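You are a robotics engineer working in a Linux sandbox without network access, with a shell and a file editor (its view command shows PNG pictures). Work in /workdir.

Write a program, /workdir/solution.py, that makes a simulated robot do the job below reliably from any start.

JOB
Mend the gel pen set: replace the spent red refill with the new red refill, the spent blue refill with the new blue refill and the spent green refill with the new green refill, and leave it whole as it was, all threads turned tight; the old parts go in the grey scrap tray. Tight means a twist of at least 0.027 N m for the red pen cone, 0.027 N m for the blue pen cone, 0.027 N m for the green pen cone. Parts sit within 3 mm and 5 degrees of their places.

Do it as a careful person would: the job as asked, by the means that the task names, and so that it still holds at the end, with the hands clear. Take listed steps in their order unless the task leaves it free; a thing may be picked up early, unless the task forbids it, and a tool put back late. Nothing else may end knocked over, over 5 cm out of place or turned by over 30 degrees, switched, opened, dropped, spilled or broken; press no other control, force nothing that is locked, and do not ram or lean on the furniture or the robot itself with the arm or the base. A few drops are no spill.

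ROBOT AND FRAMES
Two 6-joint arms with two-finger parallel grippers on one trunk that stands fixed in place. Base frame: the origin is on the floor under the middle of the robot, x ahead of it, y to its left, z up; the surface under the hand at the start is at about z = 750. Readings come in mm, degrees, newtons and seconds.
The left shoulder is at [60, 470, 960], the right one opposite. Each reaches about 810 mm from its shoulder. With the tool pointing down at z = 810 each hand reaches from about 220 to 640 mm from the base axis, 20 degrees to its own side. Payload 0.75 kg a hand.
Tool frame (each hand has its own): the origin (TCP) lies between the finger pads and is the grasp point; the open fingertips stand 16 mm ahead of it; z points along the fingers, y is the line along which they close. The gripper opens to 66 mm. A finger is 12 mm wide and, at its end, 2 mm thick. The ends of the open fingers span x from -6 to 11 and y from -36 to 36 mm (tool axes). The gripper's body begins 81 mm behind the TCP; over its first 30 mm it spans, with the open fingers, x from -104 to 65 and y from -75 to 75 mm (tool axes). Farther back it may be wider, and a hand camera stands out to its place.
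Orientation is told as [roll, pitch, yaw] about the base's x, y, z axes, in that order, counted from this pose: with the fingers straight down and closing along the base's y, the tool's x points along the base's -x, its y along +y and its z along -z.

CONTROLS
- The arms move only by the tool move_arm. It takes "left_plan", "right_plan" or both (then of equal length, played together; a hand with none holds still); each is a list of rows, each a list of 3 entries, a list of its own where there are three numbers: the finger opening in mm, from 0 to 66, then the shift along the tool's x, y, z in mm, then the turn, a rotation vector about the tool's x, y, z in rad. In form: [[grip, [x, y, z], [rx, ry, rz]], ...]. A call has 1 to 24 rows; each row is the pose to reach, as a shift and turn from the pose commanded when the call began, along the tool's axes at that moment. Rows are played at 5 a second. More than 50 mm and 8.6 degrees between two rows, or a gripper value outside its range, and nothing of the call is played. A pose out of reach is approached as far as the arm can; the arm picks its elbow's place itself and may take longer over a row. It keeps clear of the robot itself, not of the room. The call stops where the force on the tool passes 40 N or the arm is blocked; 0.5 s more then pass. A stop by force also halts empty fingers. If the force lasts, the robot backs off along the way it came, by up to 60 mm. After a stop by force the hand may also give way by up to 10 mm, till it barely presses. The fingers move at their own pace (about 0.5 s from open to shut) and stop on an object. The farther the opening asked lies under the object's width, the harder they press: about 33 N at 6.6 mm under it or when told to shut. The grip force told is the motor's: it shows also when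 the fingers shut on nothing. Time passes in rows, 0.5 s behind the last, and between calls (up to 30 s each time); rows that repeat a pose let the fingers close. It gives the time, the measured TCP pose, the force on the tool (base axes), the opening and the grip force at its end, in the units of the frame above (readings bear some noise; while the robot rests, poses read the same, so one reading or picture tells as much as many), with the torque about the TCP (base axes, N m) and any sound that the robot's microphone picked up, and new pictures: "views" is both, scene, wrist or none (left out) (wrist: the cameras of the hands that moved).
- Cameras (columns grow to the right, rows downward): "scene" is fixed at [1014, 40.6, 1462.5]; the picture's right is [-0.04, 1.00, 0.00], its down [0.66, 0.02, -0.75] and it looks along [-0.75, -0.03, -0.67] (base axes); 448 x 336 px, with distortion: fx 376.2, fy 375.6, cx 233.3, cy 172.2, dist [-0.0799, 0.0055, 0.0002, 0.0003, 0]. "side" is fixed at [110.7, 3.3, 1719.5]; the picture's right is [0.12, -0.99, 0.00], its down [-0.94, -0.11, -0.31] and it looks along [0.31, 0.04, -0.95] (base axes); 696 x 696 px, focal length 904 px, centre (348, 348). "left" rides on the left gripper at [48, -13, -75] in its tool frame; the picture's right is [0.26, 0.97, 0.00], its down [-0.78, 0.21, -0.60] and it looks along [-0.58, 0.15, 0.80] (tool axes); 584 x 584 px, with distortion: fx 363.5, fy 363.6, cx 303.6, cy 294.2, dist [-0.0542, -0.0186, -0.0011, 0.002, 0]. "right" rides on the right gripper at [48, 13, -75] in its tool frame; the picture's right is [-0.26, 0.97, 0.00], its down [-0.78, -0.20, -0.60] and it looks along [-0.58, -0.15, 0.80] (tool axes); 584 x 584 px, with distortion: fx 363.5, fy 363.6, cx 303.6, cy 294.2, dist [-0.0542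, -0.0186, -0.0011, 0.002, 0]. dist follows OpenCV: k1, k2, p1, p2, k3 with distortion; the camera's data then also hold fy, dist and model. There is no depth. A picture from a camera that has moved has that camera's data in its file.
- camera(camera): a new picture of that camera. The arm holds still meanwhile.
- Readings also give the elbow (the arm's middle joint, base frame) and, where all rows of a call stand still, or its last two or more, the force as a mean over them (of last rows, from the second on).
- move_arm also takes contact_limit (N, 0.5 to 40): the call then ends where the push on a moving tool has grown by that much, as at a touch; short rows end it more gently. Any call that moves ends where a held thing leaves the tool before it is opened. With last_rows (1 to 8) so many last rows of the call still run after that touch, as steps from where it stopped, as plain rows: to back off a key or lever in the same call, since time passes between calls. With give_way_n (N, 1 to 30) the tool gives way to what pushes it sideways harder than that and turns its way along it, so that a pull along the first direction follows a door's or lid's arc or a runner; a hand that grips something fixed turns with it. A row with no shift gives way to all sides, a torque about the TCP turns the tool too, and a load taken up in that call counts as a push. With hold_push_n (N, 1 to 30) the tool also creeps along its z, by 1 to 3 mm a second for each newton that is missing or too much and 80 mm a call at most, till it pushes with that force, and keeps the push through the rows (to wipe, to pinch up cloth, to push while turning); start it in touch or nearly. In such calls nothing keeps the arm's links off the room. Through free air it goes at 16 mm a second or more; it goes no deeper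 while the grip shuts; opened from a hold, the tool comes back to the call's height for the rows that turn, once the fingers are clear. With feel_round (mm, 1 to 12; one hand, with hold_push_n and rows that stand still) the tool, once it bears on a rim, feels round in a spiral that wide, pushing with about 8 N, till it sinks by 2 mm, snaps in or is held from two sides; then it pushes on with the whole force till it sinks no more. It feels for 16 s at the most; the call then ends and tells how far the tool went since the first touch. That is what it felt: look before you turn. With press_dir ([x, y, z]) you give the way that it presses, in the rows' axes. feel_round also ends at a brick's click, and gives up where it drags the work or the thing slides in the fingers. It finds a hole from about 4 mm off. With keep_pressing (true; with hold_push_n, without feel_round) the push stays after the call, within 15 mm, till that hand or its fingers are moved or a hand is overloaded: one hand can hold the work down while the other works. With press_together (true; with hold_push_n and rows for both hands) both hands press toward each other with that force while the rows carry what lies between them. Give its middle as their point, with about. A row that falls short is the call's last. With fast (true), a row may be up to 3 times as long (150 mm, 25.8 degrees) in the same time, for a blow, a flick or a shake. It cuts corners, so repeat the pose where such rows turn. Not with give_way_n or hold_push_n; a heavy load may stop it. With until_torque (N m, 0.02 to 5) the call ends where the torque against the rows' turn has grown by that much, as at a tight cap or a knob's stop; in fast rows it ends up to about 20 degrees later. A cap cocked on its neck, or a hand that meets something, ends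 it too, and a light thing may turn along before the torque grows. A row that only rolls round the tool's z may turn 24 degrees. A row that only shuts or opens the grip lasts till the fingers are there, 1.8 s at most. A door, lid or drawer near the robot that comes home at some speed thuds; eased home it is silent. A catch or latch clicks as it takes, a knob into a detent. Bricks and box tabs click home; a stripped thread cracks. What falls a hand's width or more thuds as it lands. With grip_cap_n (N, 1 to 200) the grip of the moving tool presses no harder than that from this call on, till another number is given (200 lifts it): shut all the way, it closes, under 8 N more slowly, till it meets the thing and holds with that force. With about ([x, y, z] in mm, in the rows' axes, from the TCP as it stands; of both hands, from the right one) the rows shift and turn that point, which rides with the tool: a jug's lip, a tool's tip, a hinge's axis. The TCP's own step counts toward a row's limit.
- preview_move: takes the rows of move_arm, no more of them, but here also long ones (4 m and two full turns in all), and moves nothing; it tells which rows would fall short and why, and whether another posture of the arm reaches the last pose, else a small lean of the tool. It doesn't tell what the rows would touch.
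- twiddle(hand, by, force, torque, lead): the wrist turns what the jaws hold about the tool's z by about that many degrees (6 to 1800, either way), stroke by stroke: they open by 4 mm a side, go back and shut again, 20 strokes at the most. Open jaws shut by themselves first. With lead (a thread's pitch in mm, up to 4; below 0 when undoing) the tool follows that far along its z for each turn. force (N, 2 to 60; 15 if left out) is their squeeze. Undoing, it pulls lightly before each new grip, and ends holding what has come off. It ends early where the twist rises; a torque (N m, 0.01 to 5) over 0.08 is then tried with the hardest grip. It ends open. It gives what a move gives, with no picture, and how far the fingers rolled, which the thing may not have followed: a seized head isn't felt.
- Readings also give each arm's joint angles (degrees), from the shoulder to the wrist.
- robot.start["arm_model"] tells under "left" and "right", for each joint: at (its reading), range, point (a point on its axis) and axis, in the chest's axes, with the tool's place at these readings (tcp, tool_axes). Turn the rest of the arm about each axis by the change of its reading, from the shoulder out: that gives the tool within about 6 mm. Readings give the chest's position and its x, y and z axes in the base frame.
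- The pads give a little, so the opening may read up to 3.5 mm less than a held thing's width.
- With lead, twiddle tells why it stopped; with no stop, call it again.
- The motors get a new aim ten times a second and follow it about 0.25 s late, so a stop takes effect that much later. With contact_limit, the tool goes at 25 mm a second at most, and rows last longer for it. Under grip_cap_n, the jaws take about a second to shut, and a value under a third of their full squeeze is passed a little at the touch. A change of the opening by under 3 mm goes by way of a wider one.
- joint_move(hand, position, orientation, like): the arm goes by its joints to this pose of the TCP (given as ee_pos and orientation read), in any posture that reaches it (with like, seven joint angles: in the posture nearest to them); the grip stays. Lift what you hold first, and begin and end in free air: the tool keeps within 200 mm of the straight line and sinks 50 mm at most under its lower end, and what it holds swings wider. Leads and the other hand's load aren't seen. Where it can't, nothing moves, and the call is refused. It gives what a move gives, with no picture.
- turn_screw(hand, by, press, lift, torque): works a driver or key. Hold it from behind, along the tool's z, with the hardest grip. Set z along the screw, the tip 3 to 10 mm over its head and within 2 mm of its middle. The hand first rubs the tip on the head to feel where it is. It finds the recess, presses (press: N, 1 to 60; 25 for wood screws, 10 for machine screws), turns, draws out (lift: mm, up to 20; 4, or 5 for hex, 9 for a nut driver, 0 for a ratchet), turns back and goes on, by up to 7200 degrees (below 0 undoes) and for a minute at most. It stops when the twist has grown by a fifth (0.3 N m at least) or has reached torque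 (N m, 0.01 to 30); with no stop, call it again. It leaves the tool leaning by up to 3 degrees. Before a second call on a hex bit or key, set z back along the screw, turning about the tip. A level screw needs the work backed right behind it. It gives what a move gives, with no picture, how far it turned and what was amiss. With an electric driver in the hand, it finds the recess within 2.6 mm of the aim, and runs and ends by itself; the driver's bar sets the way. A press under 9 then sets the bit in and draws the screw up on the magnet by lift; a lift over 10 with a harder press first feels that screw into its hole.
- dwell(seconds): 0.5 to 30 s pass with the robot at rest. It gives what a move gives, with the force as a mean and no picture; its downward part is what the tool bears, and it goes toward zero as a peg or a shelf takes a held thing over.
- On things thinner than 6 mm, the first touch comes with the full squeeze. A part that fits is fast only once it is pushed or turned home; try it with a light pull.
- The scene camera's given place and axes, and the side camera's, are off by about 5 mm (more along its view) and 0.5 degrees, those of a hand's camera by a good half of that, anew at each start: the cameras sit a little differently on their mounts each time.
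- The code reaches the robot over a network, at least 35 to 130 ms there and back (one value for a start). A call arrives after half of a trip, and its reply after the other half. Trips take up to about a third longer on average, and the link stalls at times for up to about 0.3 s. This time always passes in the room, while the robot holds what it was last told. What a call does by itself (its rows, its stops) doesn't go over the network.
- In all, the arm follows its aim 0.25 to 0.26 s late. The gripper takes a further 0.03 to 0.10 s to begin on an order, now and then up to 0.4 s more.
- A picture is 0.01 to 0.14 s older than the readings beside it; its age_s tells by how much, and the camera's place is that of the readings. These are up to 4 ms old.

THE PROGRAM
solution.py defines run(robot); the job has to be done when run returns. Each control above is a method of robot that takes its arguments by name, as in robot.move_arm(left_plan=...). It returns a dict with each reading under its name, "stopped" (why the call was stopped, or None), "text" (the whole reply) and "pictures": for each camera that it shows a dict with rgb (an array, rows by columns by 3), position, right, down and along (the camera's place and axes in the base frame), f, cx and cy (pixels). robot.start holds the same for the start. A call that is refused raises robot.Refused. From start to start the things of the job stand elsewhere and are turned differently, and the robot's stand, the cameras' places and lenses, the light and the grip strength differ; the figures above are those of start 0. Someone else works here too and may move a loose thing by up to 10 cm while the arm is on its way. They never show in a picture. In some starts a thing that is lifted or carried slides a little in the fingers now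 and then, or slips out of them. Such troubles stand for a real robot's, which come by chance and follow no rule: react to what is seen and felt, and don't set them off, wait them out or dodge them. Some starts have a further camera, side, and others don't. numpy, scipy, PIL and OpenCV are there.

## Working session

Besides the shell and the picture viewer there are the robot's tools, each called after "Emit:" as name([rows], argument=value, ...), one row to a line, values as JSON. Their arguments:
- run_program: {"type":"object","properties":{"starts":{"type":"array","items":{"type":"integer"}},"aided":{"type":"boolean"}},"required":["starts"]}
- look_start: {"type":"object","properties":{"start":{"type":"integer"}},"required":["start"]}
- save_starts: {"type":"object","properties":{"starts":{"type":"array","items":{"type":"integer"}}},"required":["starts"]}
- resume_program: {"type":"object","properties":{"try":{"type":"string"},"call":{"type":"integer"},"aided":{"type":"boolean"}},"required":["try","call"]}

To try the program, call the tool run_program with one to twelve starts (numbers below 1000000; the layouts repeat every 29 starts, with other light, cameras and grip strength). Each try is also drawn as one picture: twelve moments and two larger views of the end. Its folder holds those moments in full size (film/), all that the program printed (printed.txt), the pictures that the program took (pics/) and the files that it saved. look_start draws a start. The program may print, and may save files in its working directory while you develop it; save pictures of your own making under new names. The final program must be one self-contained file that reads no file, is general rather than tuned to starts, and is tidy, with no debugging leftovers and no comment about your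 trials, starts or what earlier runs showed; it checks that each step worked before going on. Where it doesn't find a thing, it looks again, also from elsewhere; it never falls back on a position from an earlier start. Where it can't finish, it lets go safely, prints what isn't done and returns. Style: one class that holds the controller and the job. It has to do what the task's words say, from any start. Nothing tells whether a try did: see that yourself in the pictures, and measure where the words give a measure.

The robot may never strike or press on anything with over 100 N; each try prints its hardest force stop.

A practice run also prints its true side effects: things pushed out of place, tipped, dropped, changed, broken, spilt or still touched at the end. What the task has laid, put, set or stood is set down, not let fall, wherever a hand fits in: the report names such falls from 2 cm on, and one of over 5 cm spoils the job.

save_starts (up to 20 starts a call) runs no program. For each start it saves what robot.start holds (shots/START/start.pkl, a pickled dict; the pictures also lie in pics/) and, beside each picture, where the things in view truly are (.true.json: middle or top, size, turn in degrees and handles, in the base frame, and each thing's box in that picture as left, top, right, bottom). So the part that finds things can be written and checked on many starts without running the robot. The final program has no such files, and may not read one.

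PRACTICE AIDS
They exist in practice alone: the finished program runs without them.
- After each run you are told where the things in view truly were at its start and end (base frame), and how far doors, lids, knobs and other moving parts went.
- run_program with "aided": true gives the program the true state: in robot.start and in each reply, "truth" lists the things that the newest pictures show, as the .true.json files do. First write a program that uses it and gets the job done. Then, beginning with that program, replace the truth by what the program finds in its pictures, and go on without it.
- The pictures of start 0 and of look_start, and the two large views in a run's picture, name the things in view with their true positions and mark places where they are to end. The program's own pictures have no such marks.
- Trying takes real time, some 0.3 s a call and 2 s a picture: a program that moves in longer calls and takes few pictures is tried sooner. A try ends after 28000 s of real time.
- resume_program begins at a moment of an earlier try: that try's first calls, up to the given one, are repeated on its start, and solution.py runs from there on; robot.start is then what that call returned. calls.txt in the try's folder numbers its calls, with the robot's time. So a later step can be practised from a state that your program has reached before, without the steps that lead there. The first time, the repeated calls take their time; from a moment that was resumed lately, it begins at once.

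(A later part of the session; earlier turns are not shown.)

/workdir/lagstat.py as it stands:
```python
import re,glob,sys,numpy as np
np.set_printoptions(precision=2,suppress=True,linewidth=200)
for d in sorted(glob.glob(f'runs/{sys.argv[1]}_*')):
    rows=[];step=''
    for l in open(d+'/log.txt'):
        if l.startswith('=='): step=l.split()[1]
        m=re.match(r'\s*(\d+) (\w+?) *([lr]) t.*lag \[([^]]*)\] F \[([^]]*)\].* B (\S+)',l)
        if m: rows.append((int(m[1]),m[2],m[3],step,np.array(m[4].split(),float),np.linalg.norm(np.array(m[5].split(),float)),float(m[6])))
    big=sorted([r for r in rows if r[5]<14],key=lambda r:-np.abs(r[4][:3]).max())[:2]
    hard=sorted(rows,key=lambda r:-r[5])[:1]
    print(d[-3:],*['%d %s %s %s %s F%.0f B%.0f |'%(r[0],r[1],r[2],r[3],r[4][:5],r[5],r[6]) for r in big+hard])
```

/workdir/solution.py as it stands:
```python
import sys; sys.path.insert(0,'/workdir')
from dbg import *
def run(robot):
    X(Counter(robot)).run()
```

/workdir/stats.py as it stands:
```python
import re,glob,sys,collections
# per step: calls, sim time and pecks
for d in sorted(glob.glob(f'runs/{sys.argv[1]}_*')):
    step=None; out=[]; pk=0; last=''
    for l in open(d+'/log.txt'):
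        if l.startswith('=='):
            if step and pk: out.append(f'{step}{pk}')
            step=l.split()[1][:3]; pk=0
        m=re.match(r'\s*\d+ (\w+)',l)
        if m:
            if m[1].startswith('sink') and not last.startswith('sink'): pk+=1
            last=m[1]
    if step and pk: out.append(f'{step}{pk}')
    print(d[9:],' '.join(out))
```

Emit:
run_program(starts=[184,185,186,187,188,189,190,191,192,193,194,195], aided=true)

```text
start 184: the program ran to its end; ended at 1234 s after 1129 calls; force stops 0; side effects: none; picture: runs/040_start184/film.png
truly, at the start (base frame, mm): red pen barrel middle [460.0, 100.0, 827.0], turned -90.0 degrees; new red refill middle [400.0, 200.0, 823.0], turned -90.0 degrees; blue pen barrel middle [460.0, 30.0, 827.0], turned -90.0 degrees; new blue refill middle [400.0, 300.0, 823.0], turned -90.0 degrees; green pen barrel middle [460.0, -40.0, 827.0], turned -90.0 degrees; new green refill middle [400.0, 250.0, 823.0], turned -90.0 degrees; red pen cap middle [460.0, 99.0, 897.0], turned -90.0 degrees; blue pen cone middle [460.0, 30.0, 890.0], turned -90.0 degrees; blue pen cap middle [460.0, 28.0, 897.0], turned -90.0 degrees; green pen cone middle [460.0, -40.0, 890.0], turned -90.0 degrees; green pen cap middle [460.0, -41.0, 897.0], turned -90.0 degrees; spent blue refill middle [460.0, 30.0, 839.0], turned -90.0 degrees; spent green refill middle [460.0, -40.0, 839.0], turned -90.0 degrees; grey scrap tray top [390.0, -205.0, 763.0], turned -90.0 degrees; gel pen work board middle [400.0, 30.0, 774.0], turned -90.0 degrees; pen stand middle [460.0, 30.0, 781.0], turned -90.0 degrees
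truly, at the end (base frame, mm): red pen barrel middle [460.0, 100.0, 827.0], turned -77.0 degrees; new red refill middle [460.0, 100.0, 839.0], turned -95.0 degrees; blue pen barrel middle [461.0, 31.0, 827.0], turned -82.0 degrees; new blue refill middle [460.0, 31.0, 839.0], turned -131.0 degrees; green pen barrel middle [461.0, -39.0, 827.0], turned -84.0 degrees; new green refill middle [461.0, -39.0, 839.0], turned -131.0 degrees; red pen cone middle [460.0, 100.0, 890.0], turned 93.0 degrees; red pen cap middle [460.0, 99.0, 897.0], turned -86.0 degrees; blue pen cone middle [461.0, 31.0, 890.0], turned 89.0 degrees; blue pen cap middle [461.0, 29.0, 897.0], turned -87.0 degrees; green pen cone middle [461.0, -39.0, 890.0], turned 92.0 degrees; green pen cap middle [461.0, -41.0, 897.0], turned -90.0 degrees; spent red refill middle [390.0, -190.0, 766.0], turned -90.0 degrees; spent blue refill middle [391.0, -207.0, 766.0], turned -90.0 degrees; spent green refill middle [390.0, -225.0, 766.0], turned -89.0 degrees; grey scrap tray top [390.0, -205.0, 763.0], turned -90.0 degrees
truly, parts that move: pen drawer slides from 0 (shut) to 300 (open) mm: 0 at the start, 0 to 0 on the way, 0 at the end; case lid turns from 0 (shut) to 170 (open) degrees: -0 at the start, -0 to -0 on the way, -0 at the end; paper drawer slides from 0 (shut) to 300 (open) mm: 0 at the start, 0 to 0 on the way, 0 at the end
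The red cone is tight: the wrist felt 0.067 N m after 783 degrees.
The blue cone is tight: the wrist felt 0.098 N m after 775 degrees.
The green cone is tight: the wrist felt 0.072 N m after 771 degrees.
The red pen: mended.
The blue pen: mended.
The green pen: mended.

start 185: the program ran to its end; ended at 1221 s after 1086 calls; force stops 0; side effects: none; picture: runs/040_start185/film.png
truly, at the start (base frame, mm): red pen barrel middle [460.0, 100.0, 827.0], turned -90.0 degrees; new red refill middle [400.0, 200.0, 823.0], turned -90.0 degrees; blue pen barrel middle [460.0, 30.0, 827.0], turned -90.0 degrees; new blue refill middle [400.0, 300.0, 823.0], turned -90.0 degrees; green pen barrel middle [460.0, -40.0, 827.0], turned -90.0 degrees; new green refill middle [400.0, 250.0, 823.0], turned -90.0 degrees; red pen cone middle [460.0, 100.0, 890.0], turned -90.0 degrees; red pen cap middle [460.0, 99.0, 897.0], turned -90.0 degrees; blue pen cone middle [460.0, 30.0, 890.0], turned -90.0 degrees; blue pen cap middle [460.0, 28.0, 897.0], turned -90.0 degrees; green pen cone middle [460.0, -40.0, 890.0], turned -90.0 degrees; green pen cap middle [460.0, -41.0, 897.0], turned -90.0 degrees; spent red refill middle [460.0, 100.0, 839.0], turned -90.0 degrees; spent blue refill middle [460.0, 30.0, 839.0], turned -90.0 degrees; spent green refill middle [460.0, -40.0, 839.0], turned -90.0 degrees; grey scrap tray top [390.0, -205.0, 763.0], turned -90.0 degrees
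truly, at the end (base frame, mm): red pen barrel middle [460.0, 100.0, 827.0], turned -78.0 degrees; new red refill middle [460.0, 100.0, 839.0], turned -114.0 degrees; blue pen barrel middle [461.0, 31.0, 827.0], turned -80.0 degrees; new blue refill middle [460.0, 31.0, 839.0], turned -143.0 degrees; green pen barrel middle [460.0, -40.0, 827.0], turned -85.0 degrees; new green refill middle [460.0, -40.0, 839.0], turned -133.0 degrees; red pen cone middle [460.0, 100.0, 890.0], turned 88.0 degrees; red pen cap middle [461.0, 99.0, 897.0], turned -87.0 degrees; blue pen cone middle [461.0, 31.0, 890.0], turned 86.0 degrees; blue pen cap middle [461.0, 29.0, 897.0], turned -92.0 degrees; green pen cone middle [460.0, -40.0, 890.0], turned 86.0 degrees; green pen cap middle [460.0, -41.0, 897.0], turned -90.0 degrees; spent red refill middle [396.0, -185.0, 765.0], turned -91.0 degrees; spent blue refill middle [394.0, -197.0, 766.0], turned -88.0 degrees; spent green refill middle [394.0, -215.0, 766.0], turned -91.0 degrees; grey scrap tray top [390.0, -205.0, 763.0], turned -90.0 degrees
The red cone is tight: the wrist felt 0.081 N m after 844 degrees.
The blue cone is tight: the wrist felt 0.073 N m after 770 degrees.
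The green cone is tight: the wrist felt 0.097 N m after 775 degrees.
The red pen: mended.
The blue pen: mended.
The green pen: mended.

start 186: the program ran to its end; ended at 1211 s after 1185 calls; force stops 0; side effects: none; picture: runs/040_start186/film.png
truly, at the start (base frame, mm): red pen barrel middle [460.0, 100.0, 827.0], turned -90.0 degrees; new red refill middle [400.0, 200.0, 823.0], turned -90.0 degrees; blue pen barrel middle [460.0, 30.0, 827.0], turned -90.0 degrees; new blue refill middle [400.0, 300.0, 823.0], turned -90.0 degrees; green pen barrel middle [460.0, -40.0, 827.0], turned -90.0 degrees; new green refill middle [400.0, 250.0, 823.0], turned -90.0 degrees; red pen cone middle [460.0, 100.0, 890.0], turned -90.0 degrees; red pen cap middle [460.0, 99.0, 897.0], turned -90.0 degrees; blue pen cone middle [460.0, 30.0, 890.0], turned -90.0 degrees; blue pen cap middle [460.0, 29.0, 897.0], turned -90.0 degrees; green pen cone middle [460.0, -40.0, 890.0], turned -90.0 degrees; green pen cap middle [460.0, -41.0, 897.0], turned -90.0 degrees; spent red refill middle [460.0, 100.0, 839.0], turned -90.0 degrees; spent blue refill middle [460.0, 30.0, 839.0], turned -90.0 degrees; spent green refill middle [460.0, -40.0, 839.0], turned -90.0 degrees; grey scrap tray top [390.0, -205.0, 763.0], turned -90.0 degrees
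truly, at the end (base frame, mm): red pen barrel middle [461.0, 101.0, 827.0], turned -78.0 degrees; new red refill middle [460.0, 101.0, 839.0], turned -113.0 degrees; blue pen barrel middle [461.0, 31.0, 827.0], turned -81.0 degrees; new blue refill middle [461.0, 31.0, 839.0], turned -148.0 degrees; green pen barrel middle [460.0, -39.0, 827.0], turned -85.0 degrees; new green refill middle [460.0, -39.0, 839.0], turned -130.0 degrees; red pen cone middle [461.0, 101.0, 890.0], turned 90.0 degrees; red pen cap middle [461.0, 100.0, 897.0], turned -87.0 degrees; blue pen cone middle [461.0, 31.0, 890.0], turned 89.0 degrees; blue pen cap middle [461.0, 30.0, 897.0], turned -89.0 degrees; green pen cone middle [460.0, -39.0, 890.0], turned 89.0 degrees; green pen cap middle [460.0, -41.0, 897.0], turned -90.0 degrees; spent red refill middle [391.0, -189.0, 766.0], turned -90.0 degrees; spent blue refill middle [386.0, -207.0, 766.0], turned -90.0 degrees; spent green refill middle [386.0, -216.0, 766.0], turned -93.0 degrees; grey scrap tray top [390.0, -205.0, 763.0], turned -90.0 degrees
truly, parts that move: paper drawer slides from 0 (shut) to 300 (open) mm: 0 at the start, 0 to 0 on the way, 0 at the end; pen drawer slides from 0 (shut) to 300 (open) mm: 0 at the start, 0 to 0 on the way, 0 at the end
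The red cone is tight: the wrist felt 0.100 N m after 754 degrees.
The blue cone is tight: the wrist felt 0.095 N m after 779 degrees.
The green cone is tight: the wrist felt 0.093 N m after 773 degrees.
The red pen: mended.
The blue pen: mended.
The green pen: mended.

start 187: the program ran to its end; ended at 1270 s after 1153 calls; force stops 0; side effects: none; picture: runs/040_start187/film.png
truly, at the start (base frame, mm): red pen barrel middle [460.0, 100.0, 827.0], turned -90.0 degrees; new red refill middle [400.0, 200.0, 823.0], turned -90.0 degrees; blue pen barrel middle [460.0, 30.0, 827.0], turned -90.0 degrees; new blue refill middle [400.0, 300.0, 823.0], turned -90.0 degrees; green pen barrel middle [460.0, -40.0, 827.0], turned -90.0 degrees; new green refill middle [400.0, 250.0, 823.0], turned -90.0 degrees; red pen cone middle [460.0, 100.0, 890.0], turned -90.0 degrees; red pen cap middle [460.0, 99.0, 897.0], turned -90.0 degrees; blue pen cone middle [460.0, 30.0, 890.0], turned -90.0 degrees; blue pen cap middle [460.0, 29.0, 897.0], turned -90.0 degrees; green pen cone middle [460.0, -40.0, 890.0], turned -90.0 degrees; green pen cap middle [460.0, -41.0, 897.0], turned -90.0 degrees; spent red refill middle [460.0, 100.0, 839.0], turned -90.0 degrees; spent blue refill middle [460.0, 30.0, 839.0], turned -90.0 degrees; spent green refill middle [460.0, -40.0, 839.0], turned -90.0 degrees; grey scrap tray top [390.0, -205.0, 763.0], turned -90.0 degrees
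truly, at the end (base frame, mm): red pen barrel middle [461.0, 101.0, 827.0], turned -79.0 degrees; new red refill middle [461.0, 100.0, 839.0], turned -113.0 degrees; blue pen barrel middle [461.0, 30.0, 827.0], turned -82.0 degrees; new blue refill middle [461.0, 30.0, 839.0], turned -139.0 degrees; green pen barrel middle [460.0, -40.0, 827.0], turned -84.0 degrees; new green refill middle [460.0, -40.0, 839.0], turned -140.0 degrees; red pen cone middle [461.0, 101.0, 890.0], turned 90.0 degrees; red pen cap middle [461.0, 99.0, 897.0], turned -89.0 degrees; blue pen cone middle [461.0, 30.0, 890.0], turned 89.0 degrees; blue pen cap middle [461.0, 29.0, 897.0], turned -91.0 degrees; green pen cone middle [460.0, -40.0, 890.0], turned 85.0 degrees; green pen cap middle [460.0, -41.0, 897.0], turned -90.0 degrees; spent red refill middle [396.0, -193.0, 766.0], turned -91.0 degrees; spent blue refill middle [392.0, -202.0, 766.0], turned -90.0 degrees; spent green refill middle [393.0, -215.0, 766.0], turned -90.0 degrees; grey scrap tray top [390.0, -205.0, 763.0], turned -90.0 degrees
The red cone is tight: the wrist felt 0.047 N m after 764 degrees.
The blue cone is tight: the wrist felt 0.087 N m after 778 degrees.
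The green cone is tight: the wrist felt 0.085 N m after 778 degrees.
The red pen: mended.
The blue pen: mended.
The green pen: mended.

start 188: the program ran to its end; ended at 1209 s after 1179 calls; force stops 0; side effects: none; picture: runs/040_start188/film.png
truly, at the start (base frame, mm): red pen barrel middle [460.0, 0.0, 827.0], turned -90.0 degrees; new red refill middle [400.0, 100.0, 823.0], turned -90.0 degrees; blue pen barrel middle [460.0, -70.0, 827.0], turned -90.0 degrees; new blue refill middle [400.0, 200.0, 823.0], turned -90.0 degrees; green pen barrel middle [460.0, -140.0, 827.0], turned -90.0 degrees; new green refill middle [400.0, 150.0, 823.0], turned -90.0 degrees; red pen cone middle [460.0, 0.0, 890.0], turned -90.0 degrees; red pen cap middle [460.0, -1.0, 897.0], turned -90.0 degrees; blue pen cone middle [460.0, -70.0, 890.0], turned -90.0 degrees; blue pen cap middle [460.0, -72.0, 897.0], turned -90.0 degrees; green pen cone middle [460.0, -140.0, 890.0], turned -90.0 degrees; green pen cap middle [460.0, -141.0, 897.0], turned -90.0 degrees; spent red refill middle [460.0, 0.0, 839.0], turned -90.0 degrees; spent blue refill middle [460.0, -70.0, 839.0], turned -90.0 degrees; spent green refill middle [460.0, -140.0, 839.0], turned -90.0 degrees; grey scrap tray top [390.0, -305.0, 763.0], turned -90.0 degrees
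truly, at the end (base frame, mm): red pen barrel middle [461.0, 1.0, 827.0], turned -81.0 degrees; new red refill middle [460.0, 1.0, 839.0], turned -111.0 degrees; blue pen barrel middle [461.0, -69.0, 827.0], turned -86.0 degrees; new blue refill middle [461.0, -69.0, 839.0], turned -126.0 degrees; green pen barrel middle [461.0, -140.0, 827.0], turned -91.0 degrees; new green refill middle [461.0, -139.0, 839.0], turned -129.0 degrees; red pen cone middle [461.0, 1.0, 890.0], turned 92.0 degrees; red pen cap middle [461.0, -1.0, 897.0], turned -83.0 degrees; blue pen cone middle [461.0, -69.0, 890.0], turned 91.0 degrees; blue pen cap middle [461.0, -71.0, 897.0], turned -91.0 degrees; green pen cone middle [461.0, -140.0, 890.0], turned 77.0 degrees; green pen cap middle [461.0, -141.0, 897.0], turned -94.0 degrees; spent red refill middle [393.0, -293.0, 766.0], turned -90.0 degrees; spent blue refill middle [392.0, -305.0, 766.0], turned 91.0 degrees; spent green refill middle [387.0, -316.0, 766.0], turned -90.0 degrees; grey scrap tray top [390.0, -305.0, 763.0], turned -90.0 degrees
The red cone is tight: the wrist felt 0.070 N m after 763 degrees.
The blue cone is tight: the wrist felt 0.116 N m after 765 degrees.
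The green cone is tight: the wrist felt 0.074 N m after 757 degrees.
The red pen: mended.
The blue pen: mended.
The green pen: mended.

start 189: the program ran to its end; ended at 1174 s after 1067 calls; force stops 0; side effects: none; picture: runs/040_start189/film.png
truly, at the start (base frame, mm): red pen barrel middle [460.0, 0.0, 827.0], turned -90.0 degrees; new red refill middle [400.0, 100.0, 823.0], turned -90.0 degrees; blue pen barrel middle [460.0, -70.0, 827.0], turned -90.0 degrees; new blue refill middle [400.0, 200.0, 823.0], turned -90.0 degrees; green pen barrel middle [460.0, -140.0, 827.0], turned -90.0 degrees; new green refill middle [400.0, 150.0, 823.0], turned -90.0 degrees; red pen cone middle [460.0, 0.0, 890.0], turned -90.0 degrees; red pen cap middle [460.0, -2.0, 897.0], turned -90.0 degrees; blue pen cone middle [460.0, -70.0, 890.0], turned -90.0 degrees; blue pen cap middle [460.0, -72.0, 897.0], turned -90.0 degrees; green pen cone middle [460.0, -140.0, 890.0], turned -90.0 degrees; green pen cap middle [460.0, -142.0, 897.0], turned -90.0 degrees; spent red refill middle [460.0, 0.0, 839.0], turned -90.0 degrees; spent blue refill middle [460.0, -70.0, 839.0], turned -90.0 degrees; spent green refill middle [460.0, -140.0, 839.0], turned -90.0 degrees; grey scrap tray top [348.0, -63.0, 763.0], turned 173.0 degrees
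truly, at the end (base frame, mm): red pen barrel middle [460.0, 1.0, 827.0], turned -83.0 degrees; new red refill middle [460.0, 1.0, 839.0], turned -111.0 degrees; blue pen barrel middle [460.0, -69.0, 827.0], turned -87.0 degrees; new blue refill middle [461.0, -69.0, 839.0], turned -128.0 degrees; green pen barrel middle [460.0, -139.0, 827.0], turned -93.0 degrees; new green refill middle [459.0, -140.0, 839.0], turned -129.0 degrees; red pen cone middle [460.0, 1.0, 890.0], turned 90.0 degrees; red pen cap middle [460.0, -1.0, 897.0], turned -89.0 degrees; blue pen cone middle [460.0, -69.0, 890.0], turned 90.0 degrees; blue pen cap middle [460.0, -71.0, 897.0], turned -90.0 degrees; green pen cone middle [460.0, -139.0, 890.0], turned 85.0 degrees; green pen cap middle [460.0, -141.0, 897.0], turned -92.0 degrees; spent red refill middle [339.0, -62.0, 766.0], turned -6.0 degrees; spent blue refill middle [349.0, -64.0, 766.0], turned -6.0 degrees; spent green refill middle [361.0, -66.0, 766.0], turned -5.0 degrees; grey scrap tray top [348.0, -63.0, 763.0], turned 173.0 degrees
The red cone is tight: the wrist felt 0.103 N m after 778 degrees.
The blue cone is tight: the wrist felt 0.088 N m after 774 degrees.
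The green cone is tight: the wrist felt 0.109 N m after 803 degrees.
The red pen: mended.
The blue pen: mended.
The green pen: mended.

start 190: the program ran to its end; ended at 1234 s after 1076 calls; force stops 0; side effects: none; picture: runs/040_start190/film.png
truly, at the start (base frame, mm): red pen barrel middle [460.0, 100.0, 827.0], turned -90.0 degrees; new red refill middle [400.0, 200.0, 823.0], turned -90.0 degrees; blue pen barrel middle [460.0, 30.0, 827.0], turned -90.0 degrees; new blue refill middle [400.0, 300.0, 823.0], turned -90.0 degrees; green pen barrel middle [460.0, -40.0, 827.0], turned -90.0 degrees; new green refill middle [400.0, 250.0, 823.0], turned -90.0 degrees; red pen cone middle [460.0, 100.0, 890.0], turned -90.0 degrees; red pen cap middle [460.0, 99.0, 897.0], turned -90.0 degrees; blue pen cone middle [460.0, 30.0, 890.0], turned -90.0 degrees; blue pen cap middle [460.0, 29.0, 897.0], turned -90.0 degrees; green pen cone middle [460.0, -40.0, 890.0], turned -90.0 degrees; green pen cap middle [460.0, -41.0, 897.0], turned -90.0 degrees; spent red refill middle [460.0, 100.0, 839.0], turned -90.0 degrees; spent blue refill middle [460.0, 30.0, 839.0], turned -90.0 degrees; spent green refill middle [460.0, -40.0, 839.0], turned -90.0 degrees; grey scrap tray top [390.0, -205.0, 763.0], turned -90.0 degrees
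truly, at the end (base frame, mm): red pen barrel middle [460.0, 100.0, 827.0], turned -78.0 degrees; new red refill middle [460.0, 100.0, 839.0], turned -114.0 degrees; blue pen barrel middle [461.0, 31.0, 827.0], turned -79.0 degrees; new blue refill middle [460.0, 31.0, 839.0], turned -140.0 degrees; green pen barrel middle [460.0, -39.0, 827.0], turned -84.0 degrees; new green refill middle [461.0, -40.0, 839.0], turned -135.0 degrees; red pen cone middle [460.0, 100.0, 890.0], turned 88.0 degrees; red pen cap middle [461.0, 99.0, 897.0], turned -85.0 degrees; blue pen cone middle [461.0, 31.0, 890.0], turned 87.0 degrees; blue pen cap middle [461.0, 29.0, 897.0], turned -90.0 degrees; green pen cone middle [460.0, -39.0, 890.0], turned 90.0 degrees; green pen cap middle [460.0, -41.0, 897.0], turned -89.0 degrees; spent red refill middle [394.0, -186.0, 766.0], turned -89.0 degrees; spent blue refill middle [389.0, -202.0, 766.0], turned -90.0 degrees; spent green refill middle [391.0, -216.0, 766.0], turned -89.0 degrees; grey scrap tray top [390.0, -205.0, 763.0], turned -90.0 degrees
The red cone is tight: the wrist felt 0.091 N m after 769 degrees.
The blue cone is tight: the wrist felt 0.050 N m after 764 degrees.
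The green cone is tight: the wrist felt 0.088 N m after 768 degrees.
The red pen: mended.
The blue pen: mended.
The green pen: mended.

start 191: the program ran to its end; ended at 1245 s after 1188 calls; force stops 0; side effects: none; picture: runs/040_start191/film.png
truly, at the start (base frame, mm): red pen barrel middle [460.0, 150.0, 827.0], turned -90.0 degrees; new red refill middle [400.0, 250.0, 823.0], turned -90.0 degrees; blue pen barrel middle [460.0, 80.0, 827.0], turned -90.0 degrees; new blue refill middle [400.0, 350.0, 823.0], turned -90.0 degrees; green pen barrel middle [460.0, 10.0, 827.0], turned -90.0 degrees; new green refill middle [400.0, 300.0, 823.0], turned -90.0 degrees; red pen cone middle [460.0, 150.0, 890.0], turned -90.0 degrees; red pen cap middle [460.0, 149.0, 897.0], turned -90.0 degrees; blue pen cone middle [460.0, 80.0, 890.0], turned -90.0 degrees; blue pen cap middle [460.0, 79.0, 897.0], turned -90.0 degrees; green pen cone middle [460.0, 10.0, 890.0], turned -90.0 degrees; green pen cap middle [460.0, 9.0, 897.0], turned -90.0 degrees; spent red refill middle [460.0, 150.0, 839.0], turned -90.0 degrees; spent blue refill middle [460.0, 80.0, 839.0], turned -90.0 degrees; spent green refill middle [460.0, 10.0, 839.0], turned -90.0 degrees; grey scrap tray top [390.0, -155.0, 763.0], turned -90.0 degrees
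truly, at the end (base frame, mm): red pen barrel middle [460.0, 151.0, 827.0], turned -77.0 degrees; new red refill middle [460.0, 150.0, 839.0], turned -112.0 degrees; blue pen barrel middle [461.0, 81.0, 827.0], turned -79.0 degrees; new blue refill middle [461.0, 81.0, 839.0], turned -138.0 degrees; green pen barrel middle [460.0, 11.0, 827.0], turned -82.0 degrees; new green refill middle [460.0, 10.0, 839.0], turned -147.0 degrees; red pen cone middle [460.0, 151.0, 890.0], turned 91.0 degrees; red pen cap middle [460.0, 149.0, 897.0], turned -88.0 degrees; blue pen cone middle [461.0, 81.0, 890.0], turned 86.0 degrees; blue pen cap middle [461.0, 80.0, 897.0], turned -90.0 degrees; green pen cone middle [460.0, 11.0, 890.0], turned 100.0 degrees; green pen cap middle [460.0, 9.0, 897.0], turned -89.0 degrees; spent red refill middle [396.0, -137.0, 766.0], turned -90.0 degrees; spent blue refill middle [394.0, -154.0, 766.0], turned -90.0 degrees; spent green refill middle [393.0, -170.0, 766.0], turned -89.0 degrees; grey scrap tray top [390.0, -155.0, 763.0], turned -90.0 degrees
The red cone is tight: the wrist felt 0.122 N m after 779 degrees.
The blue cone is tight: the wrist felt 0.095 N m after 819 degrees.
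The green cone is tight: the wrist felt 0.069 N m after 889 degrees.
The red pen: mended.
The blue pen: mended.
The green pen: mended.

start 192: the program ran to its end; ended at 1196 s after 1138 calls; force stops 0; side effects: none; picture: runs/040_start192/film.png
truly, at the start (base frame, mm): red pen barrel middle [460.0, 100.0, 827.0], turned -90.0 degrees; new red refill middle [400.0, 200.0, 823.0], turned -90.0 degrees; blue pen barrel middle [460.0, 30.0, 827.0], turned -90.0 degrees; new blue refill middle [400.0, 300.0, 823.0], turned -90.0 degrees; green pen barrel middle [460.0, -40.0, 827.0], turned -90.0 degrees; new green refill middle [400.0, 250.0, 823.0], turned -90.0 degrees; red pen cone middle [460.0, 100.0, 890.0], turned -90.0 degrees; red pen cap middle [460.0, 99.0, 897.0], turned -90.0 degrees; blue pen cone middle [460.0, 30.0, 890.0], turned -90.0 degrees; blue pen cap middle [460.0, 28.0, 897.0], turned -90.0 degrees; green pen cone middle [460.0, -40.0, 890.0], turned -90.0 degrees; green pen cap middle [460.0, -41.0, 897.0], turned -90.0 degrees; spent red refill middle [460.0, 100.0, 839.0], turned -90.0 degrees; spent blue refill middle [460.0, 30.0, 839.0], turned -90.0 degrees; spent green refill middle [460.0, -40.0, 839.0], turned -90.0 degrees; grey scrap tray top [390.0, -205.0, 763.0], turned -90.0 degrees
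truly, at the end (base frame, mm): red pen barrel middle [460.0, 101.0, 827.0], turned -80.0 degrees; new red refill middle [460.0, 101.0, 839.0], turned -115.0 degrees; blue pen barrel middle [461.0, 31.0, 827.0], turned -81.0 degrees; new blue refill middle [461.0, 31.0, 839.0], turned -138.0 degrees; green pen barrel middle [461.0, -39.0, 827.0], turned -85.0 degrees; new green refill middle [461.0, -39.0, 839.0], turned -133.0 degrees; red pen cone middle [460.0, 101.0, 890.0], turned 90.0 degrees; red pen cap middle [460.0, 99.0, 897.0], turned -89.0 degrees; blue pen cone middle [461.0, 31.0, 890.0], turned 89.0 degrees; blue pen cap middle [461.0, 29.0, 897.0], turned -90.0 degrees; green pen cone middle [461.0, -39.0, 890.0], turned 90.0 degrees; green pen cap middle [461.0, -41.0, 897.0], turned -91.0 degrees; spent red refill middle [394.0, -190.0, 766.0], turned 91.0 degrees; spent blue refill middle [392.0, -204.0, 766.0], turned -93.0 degrees; spent green refill middle [392.0, -220.0, 766.0], turned -90.0 degrees; grey scrap tray top [390.0, -205.0, 763.0], turned -90.0 degrees
The red cone is tight: the wrist felt 0.114 N m after 763 degrees.
The blue cone is tight: the wrist felt 0.117 N m after 775 degrees.
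The green cone is tight: the wrist felt 0.071 N m after 774 degrees.
The red pen: mended.
The blue pen: mended.
The green pen: mended.

start 193: the program ran to its end; ended at 1240 s after 1131 calls; force stops 0; side effects: none; picture: runs/040_start193/film.png
truly, at the start (base frame, mm): red pen barrel middle [460.0, 150.0, 827.0], turned -90.0 degrees; new red refill middle [400.0, 250.0, 823.0], turned -90.0 degrees; blue pen barrel middle [460.0, 80.0, 827.0], turned -90.0 degrees; new blue refill middle [400.0, 350.0, 823.0], turned -90.0 degrees; green pen barrel middle [460.0, 10.0, 827.0], turned -90.0 degrees; new green refill middle [400.0, 300.0, 823.0], turned -90.0 degrees; red pen cone middle [460.0, 150.0, 890.0], turned -90.0 degrees; red pen cap middle [460.0, 149.0, 897.0], turned -90.0 degrees; blue pen cone middle [460.0, 80.0, 890.0], turned -90.0 degrees; blue pen cap middle [460.0, 79.0, 897.0], turned -90.0 degrees; green pen cone middle [460.0, 10.0, 890.0], turned -90.0 degrees; green pen cap middle [460.0, 9.0, 897.0], turned -90.0 degrees; spent red refill middle [460.0, 150.0, 839.0], turned -90.0 degrees; spent green refill middle [460.0, 10.0, 839.0], turned -90.0 degrees; grey scrap tray top [390.0, -155.0, 763.0], turned -90.0 degrees; grey scrap tray middle [390.0, -155.0, 770.0], turned -90.0 degrees
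truly, at the end (base frame, mm): red pen barrel middle [461.0, 150.0, 827.0], turned -78.0 degrees; new red refill middle [461.0, 151.0, 839.0], turned -118.0 degrees; blue pen barrel middle [461.0, 81.0, 827.0], turned -79.0 degrees; new blue refill middle [461.0, 81.0, 839.0], turned -138.0 degrees; green pen barrel middle [460.0, 11.0, 827.0], turned -82.0 degrees; new green refill middle [460.0, 11.0, 839.0], turned -140.0 degrees; red pen cone middle [461.0, 150.0, 890.0], turned 91.0 degrees; red pen cap middle [461.0, 149.0, 897.0], turned -87.0 degrees; blue pen cone middle [461.0, 81.0, 890.0], turned 88.0 degrees; blue pen cap middle [461.0, 79.0, 897.0], turned -89.0 degrees; green pen cone middle [460.0, 11.0, 890.0], turned 90.0 degrees; green pen cap middle [460.0, 9.0, 897.0], turned -90.0 degrees; spent red refill middle [393.0, -140.0, 766.0], turned 90.0 degrees; spent blue refill middle [391.0, -153.0, 766.0], turned -90.0 degrees; spent green refill middle [384.0, -165.0, 766.0], turned -90.0 degrees; grey scrap tray top [390.0, -155.0, 763.0], turned -90.0 degrees
The red cone is tight: the wrist felt 0.091 N m after 762 degrees.
The blue cone is tight: the wrist felt 0.085 N m after 761 degrees.
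The green cone is tight: the wrist felt 0.111 N m after 774 degrees.
The red pen: mended.
The blue pen: mended.
The green pen: mended.

start 194: the program ran to its end; ended at 1243 s after 1181 calls; force stops 0; side effects: none; picture: runs/040_start194/film.png
truly, at the start (base frame, mm): red pen barrel middle [460.0, 100.0, 827.0], turned -90.0 degrees; new red refill middle [400.0, 200.0, 823.0], turned -90.0 degrees; blue pen barrel middle [460.0, 30.0, 827.0], turned -90.0 degrees; new blue refill middle [400.0, 300.0, 823.0], turned -90.0 degrees; green pen barrel middle [460.0, -40.0, 827.0], turned -90.0 degrees; new green refill middle [400.0, 250.0, 823.0], turned -90.0 degrees; red pen cone middle [460.0, 100.0, 890.0], turned -90.0 degrees; red pen cap middle [460.0, 99.0, 897.0], turned -90.0 degrees; blue pen cone middle [460.0, 30.0, 890.0], turned -90.0 degrees; blue pen cap middle [460.0, 28.0, 897.0], turned -90.0 degrees; green pen cone middle [460.0, -40.0, 890.0], turned -90.0 degrees; green pen cap middle [460.0, -41.0, 897.0], turned -90.0 degrees; spent red refill middle [460.0, 100.0, 839.0], turned -90.0 degrees; grey scrap tray top [390.0, -205.0, 763.0], turned -90.0 degrees; grey scrap tray middle [390.0, -205.0, 770.0], turned -90.0 degrees; gel pen work board middle [400.0, 30.0, 774.0], turned -90.0 degrees
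truly, at the end (base frame, mm): red pen barrel middle [460.0, 101.0, 827.0], turned -78.0 degrees; new red refill middle [460.0, 101.0, 839.0], turned -117.0 degrees; blue pen barrel middle [461.0, 31.0, 827.0], turned -82.0 degrees; new blue refill middle [461.0, 30.0, 839.0], turned -137.0 degrees; green pen barrel middle [460.0, -39.0, 827.0], turned -86.0 degrees; new green refill middle [460.0, -39.0, 839.0], turned -135.0 degrees; red pen cone middle [461.0, 101.0, 890.0], turned 91.0 degrees; red pen cap middle [461.0, 99.0, 897.0], turned -88.0 degrees; blue pen cone middle [461.0, 31.0, 890.0], turned 89.0 degrees; blue pen cap middle [461.0, 29.0, 897.0], turned -88.0 degrees; green pen cone middle [460.0, -39.0, 890.0], turned 88.0 degrees; green pen cap middle [460.0, -41.0, 897.0], turned -89.0 degrees; spent red refill middle [392.0, -186.0, 766.0], turned -90.0 degrees; spent blue refill middle [389.0, -202.0, 766.0], turned -90.0 degrees; spent green refill middle [389.0, -218.0, 766.0], turned -91.0 degrees; grey scrap tray top [390.0, -205.0, 763.0], turned -90.0 degrees
The red cone is tight: the wrist felt 0.076 N m after 759 degrees.
The blue cone is tight: the wrist felt 0.128 N m after 778 degrees.
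The green cone is tight: the wrist felt 0.130 N m after 767 degrees.
The red pen: mended.
The blue pen: mended.
The green pen: mended.

start 195: the program ran to its end; ended at 1139 s after 1006 calls; force stops 0; side effects: none; picture: runs/040_start195/film.png
truly, at the start (base frame, mm): red pen barrel middle [460.0, 100.0, 827.0], turned -90.0 degrees; new red refill middle [400.0, 200.0, 823.0], turned -90.0 degrees; blue pen barrel middle [460.0, 30.0, 827.0], turned -90.0 degrees; new blue refill middle [400.0, 300.0, 823.0], turned -90.0 degrees; green pen barrel middle [460.0, -40.0, 827.0], turned -90.0 degrees; new green refill middle [400.0, 250.0, 823.0], turned -90.0 degrees; red pen cone middle [460.0, 100.0, 890.0], turned -90.0 degrees; red pen cap middle [460.0, 99.0, 897.0], turned -90.0 degrees; blue pen cap middle [460.0, 28.0, 897.0], turned -90.0 degrees; green pen cone middle [460.0, -40.0, 890.0], turned -90.0 degrees; green pen cap middle [460.0, -41.0, 897.0], turned -90.0 degrees; spent red refill middle [460.0, 100.0, 839.0], turned -90.0 degrees; spent green refill middle [460.0, -40.0, 839.0], turned -90.0 degrees; grey scrap tray top [390.0, -205.0, 763.0], turned -90.0 degrees; grey scrap tray middle [390.0, -205.0, 770.0], turned -90.0 degrees; pen stand middle [460.0, 30.0, 781.0], turned -90.0 degrees
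truly, at the end (base frame, mm): red pen barrel middle [461.0, 101.0, 827.0], turned -75.0 degrees; new red refill middle [461.0, 101.0, 839.0], turned -122.0 degrees; blue pen barrel middle [461.0, 31.0, 827.0], turned -83.0 degrees; new blue refill middle [461.0, 31.0, 839.0], turned -134.0 degrees; green pen barrel middle [461.0, -39.0, 827.0], turned -86.0 degrees; new green refill middle [461.0, -39.0, 839.0], turned -130.0 degrees; red pen cone middle [461.0, 101.0, 890.0], turned 81.0 degrees; red pen cap middle [461.0, 99.0, 897.0], turned -89.0 degrees; blue pen cone middle [461.0, 31.0, 890.0], turned 85.0 degrees; blue pen cap middle [461.0, 29.0, 897.0], turned -90.0 degrees; green pen cone middle [461.0, -39.0, 890.0], turned 88.0 degrees; green pen cap middle [461.0, -41.0, 897.0], turned -90.0 degrees; spent red refill middle [393.0, -193.0, 765.0], turned -90.0 degrees; spent blue refill middle [393.0, -202.0, 766.0], turned -91.0 degrees; spent green refill middle [396.0, -216.0, 766.0], turned -91.0 degrees; grey scrap tray top [390.0, -205.0, 763.0], turned -90.0 degrees
The red cone is tight: the wrist felt 0.124 N m after 782 degrees.
The blue cone is tight: the wrist felt 0.136 N m after 781 degrees.
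The green cone is tight: the wrist felt 0.057 N m after 778 degrees.
The red pen: mended.
The blue pen: mended.
The green pen: mended.
```

```bash
cd /workdir; cat yawseq.py | head -30; awk '/^== /{s=$2" "$3} /TRUE red barrel/{match($0,/ y -?[0-9.]+/); y=substr($0,RSTART+3,RLENGTH-3); if(s!=ls||y!=ly) printf("%s%s ", (s!=ls?"\n"s": ":""), y); ls=s; ly=y}' runs/040_start191/log.txt; awk '/^== /{s=$2" "$3} /TRUE green barrel/{match($0,/ y -?[0-9.]+/); y=substr($0,RSTART+3,RLENGTH-3); if(s!=ls||y!=ly) printf("%s%s ", (s!=ls?"\n"s": ":""), y); ls=s; ly=y}' runs/040_start188/log.txt
```

```text
import re,glob,sys
for run in sys.argv[1:]:
  for d in sorted(glob.glob(f'runs/{run}*')):
    seq={}; step=''
    for l in open(d+'/log.txt'):
        if l.startswith('=='): step=l.split()[1]
        m=re.match(r'\s+TRUE (\w+ (barrel|cone|refill)) .* y (\S+) t',l)
        if m:
            s=seq.setdefault(m[1],[]); y=int(float(m[3]))
            if m[2]=='cone' and step in('uncone','tighten') or m[2]=='cone' and step in ('to_work',): s[:]=s+[] ; continue
            if not s or abs(y-s[-1])>4: s.append(y)
    print(d[-3:],' | '.join(k[0]+k.split()[1][0]+' '+' '.join(map(str,v)) for k,v in seq.items()))

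grip_barrel red: -90.0 
to_work red: -78.0 
uncap red: -78.0 
to_work red: -78.0 
uncone red: -78.0 -77.0 
put_back red: -88.0 -89.0 -88.0 -87.0 
draw_spent red: -87.0 -85.0 
grip_barrel red: -85.0 
to_work red: -71.0 
insert red: -71.0 
cone_on red: -70.0 -69.0 -68.0 
tighten red: -68.0 -67.0 
to_work red: -67.0 
cap_on red: -67.0 
put_back red: -78.0 -77.0 -78.0 -77.0 
grip_barrel green: -90.0 
to_work green: -62.0 
uncap green: -62.0 
to_work green: -62.0 
uncone green: -62.0 
put_back green: -91.0 -90.0 -91.0 
draw_spent green: -91.0 -81.0 
grip_barrel green: -81.0 
to_work green: -53.0 
insert green: -53.0 -54.0 
cone_on green: -54.0 -55.0 
tighten green: -55.0 -56.0 -61.0 
to_work green: -62.0 
cap_on green: -62.0 
put_back green: -91.0 -90.0 -91.0 
```

```bash
cd /workdir && cp pen.py solution.py && python -c "import solution" && grep -n "open(\|pickle\|truth\|import " solution.py; grep -n "#" solution.py; python stats.py 040 2>/dev/null | tail -30 | cut -c1-200; python lagstat.py 040 | cut -c1-240
```

```text
7:import cv2
8:import numpy as np
9:from scipy.spatial import ConvexHull
10:from scipy.spatial.transform import Rotation
15:# The arms.
21:# How far a command has to lead each joint to turn it up or down, and how much of a further offset is made up for.
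25:# How much the error of each joint's reading may change while the joint turns by a radian.
28:# The hands: hulls of one finger and of one half of the body (y counts from the pad), and the points that grip.
36:# The bench: heights of the board and the stand, the board and the ringed holes in the stand's frame, the tray's floor in its own.
41:# Half length, half width and height over the board of what may be in a hand's way.
45:# The pens: least tint of each colour, lengths, finger openings that tell a hold, and heights of the parts on the barrel.
52:# The cone's thread in degrees and mm a degree; the twist asked for and the wrist's own friction, in N m.
56:# The search: a grid over the bench, and for each kind a blur, heights over the board that show its colour and heights that do not.
62:# The handling: safe heights of a tool and of a carried part, places that suit the arms, and height and force of the grips.
299:    # estimate
499:    # search
547:    # arms
730:    # looking
936:    # handling
1031:    # the barrel and the spent refill, in the right hand
1149:    # cap, cone and new refill, in the left hand
1380:    # the job
start184 put1 ins1 con1 cap1 put2 put1 ins1 con2 cap1 put1 put1 ins1 con5 cap1 put1
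start185 put1 ins2 con2 cap1 put2 put1 ins1 con1 cap1 put1 put1 ins1 con1 cap1 put1
start186 put1 ins2 con2 cap1 put1 put1 ins4 con3 cap1 put1 put1 ins2 con1 cap1 put1
start187 put1 ins3 con2 cap1 put1 put2 ins3 con1 cap1 put1 put2 ins2 con1 cap1 put1
start188 put1 ins1 con2 cap1 put1 put2 ins4 con1 cap1 put2 put1 ins3 con3 cap1 put1
start189 put1 ins1 con1 cap1 put2 put1 ins1 con2 cap1 put1 put1 ins1 con2 cap1 put1
start190 put1 ins1 con3 cap1 put2 put1 ins1 con1 cap1 put1 put1 ins1 con1 cap1 put1
start191 put1 ins3 con6 cap1 put2 put1 ins1 con1 cap1 put2 put2 ins2 con2 cap3 put1
start192 put1 ins2 con1 cap1 put1 put2 ins2 con2 cap1 put2 put1 ins3 con1 cap1 put1
start193 put1 ins1 con1 cap1 put1 put1 ins5 con1 cap1 put1 put2 ins1 con1 cap1 put1
start194 put2 ins1 con2 cap1 put2 put2 ins1 con8 cap1 put2 put1 ins1 con1 cap1 put2
start195 put1 ins1 con1 cap1 put1 put1 ins1 con1 cap1 put1 put1 ins1 con1 cap1 put1
184 160 move r scrap [-0.2 -1.8 -0.1 -0.8  0.4] F5 B-4 | 25 move r to_work [-0.  -1.7  0.7 -0.  -0. ] F13 B-6 | 1055 swing l to_work [-0.2 -1.1  0.1 -0.   0.1] F15 B-1 |
185 533 swing r scrap [ 0.2  1.1 -2.1 -0.3  1.1] F12 B-2 | 573 move l fetch_refill [-0.5  0.3 -1.9  0.7  0.9] F4 B-4 | 435 move l park [ 0.4  0.9  0.5  0.2 -0.4] F17 B15 |
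186 134 move r draw_spent [ 0.1 -1.9  1.3 -0.6  0.3] F12 B-7 | 142 move r draw_spent [-0.1 -1.9  1.1 -0.1  0.2] F14 B-4 | 780 move l cap_on [-0.1 -0.9 -0.1  0.3  0.2] F16 B0 |
187 964 move l fetch_refill [-0.3  0.4 -2.   0.2  0.6] F5 B-4 | 698 move l to_work [-0.1 -0.3 -1.9 -0.   0.9] F4 B-4 | 411 swing l uncap [ 0.3 -1.8  1.4 -0.1 -0.6] F15 B1 |
188 141 move r draw_spent [ 0.3 -2.3 -0.2  0.6 -0.6] F9 B-6 | 142 move r draw_spent [ 0.1 -2.3 -0.6  0.1 -0.2] F5 B-5 | 887 swing l draw_spent [ 0.2 -1.3 -0.1 -0.4  0.1] F17 B-0 |
189 847 swing r scrap [  0.1   8.9 -17.3  -0.6   8.5] F2 B1 | 498 swing r scrap [  0.1   6.3 -13.7  -0.4   6.9] F10 B1 | 827 swing l draw_spent [-0.1 -1.3  0.1 -0.6  0.1] F17 B0 |
190 879 move r to_work [ 0.3 -2.4  1.   0.   0. ] F11 B-7 | 869 move r scrap [ 0.2 -0.5 -1.9 -0.8  1.1] F5 B-4 | 817 move l park [-0.3  1.1 -0.1  0.3 -0.5] F17 B10 |
191 579 move r scrap [ 0.  -0.8 -1.7 -0.8  0.9] F6 B-3 | 607 move l fetch_refill [-0.3 -0.1 -1.7  0.8  0.9] F5 B-4 | 161 move r to_work [ 0.1 -1.7  0.3  0.6  0.1] F17 B-6 |
192 64 move l uncone [ 0.3 -1.7  0.9 -0.3 -0.5] F13 B1 | 138 move r draw_spent [ 0.  -1.7  0.3 -0.2  0.2] F9 B-6 | 701 swing l to_work [ 0.1 -1.1  0.4 -0.3 -0.2] F15 B1 |
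193 148 move r scrap [ 0.2 -0.2 -2.3 -0.7  1.2] F5 B-4 | 521 move l fetch_refill [-0.4  0.1 -1.8  0.8  0.7] F6 B-5 | 799 move l park [ 0.1  1.4 -0.7  0.6 -0.4] F17 B10 |
194 965 move r scrap [ 0.2 -0.5 -2.4 -0.9  1.6] F6 B-5 | 565 move l fetch_refill [-0.1  0.6 -2.1  0.3  0.9] F5 B-4 | 387 move r put_back [ 0.3  0.8 -0.1  0.   0.4] F15 B6 |
195 153 move r to_work [ 0.1 -1.9  0.9  0.4  0. ] F13 B-6 | 154 move r to_work [-0.1 -1.9  1.   0.1  0.1] F12 B-6 | 385 move l uncone [ 0.1 -1.4  0.9 -0.1 -0.7] F15 B2 |
```

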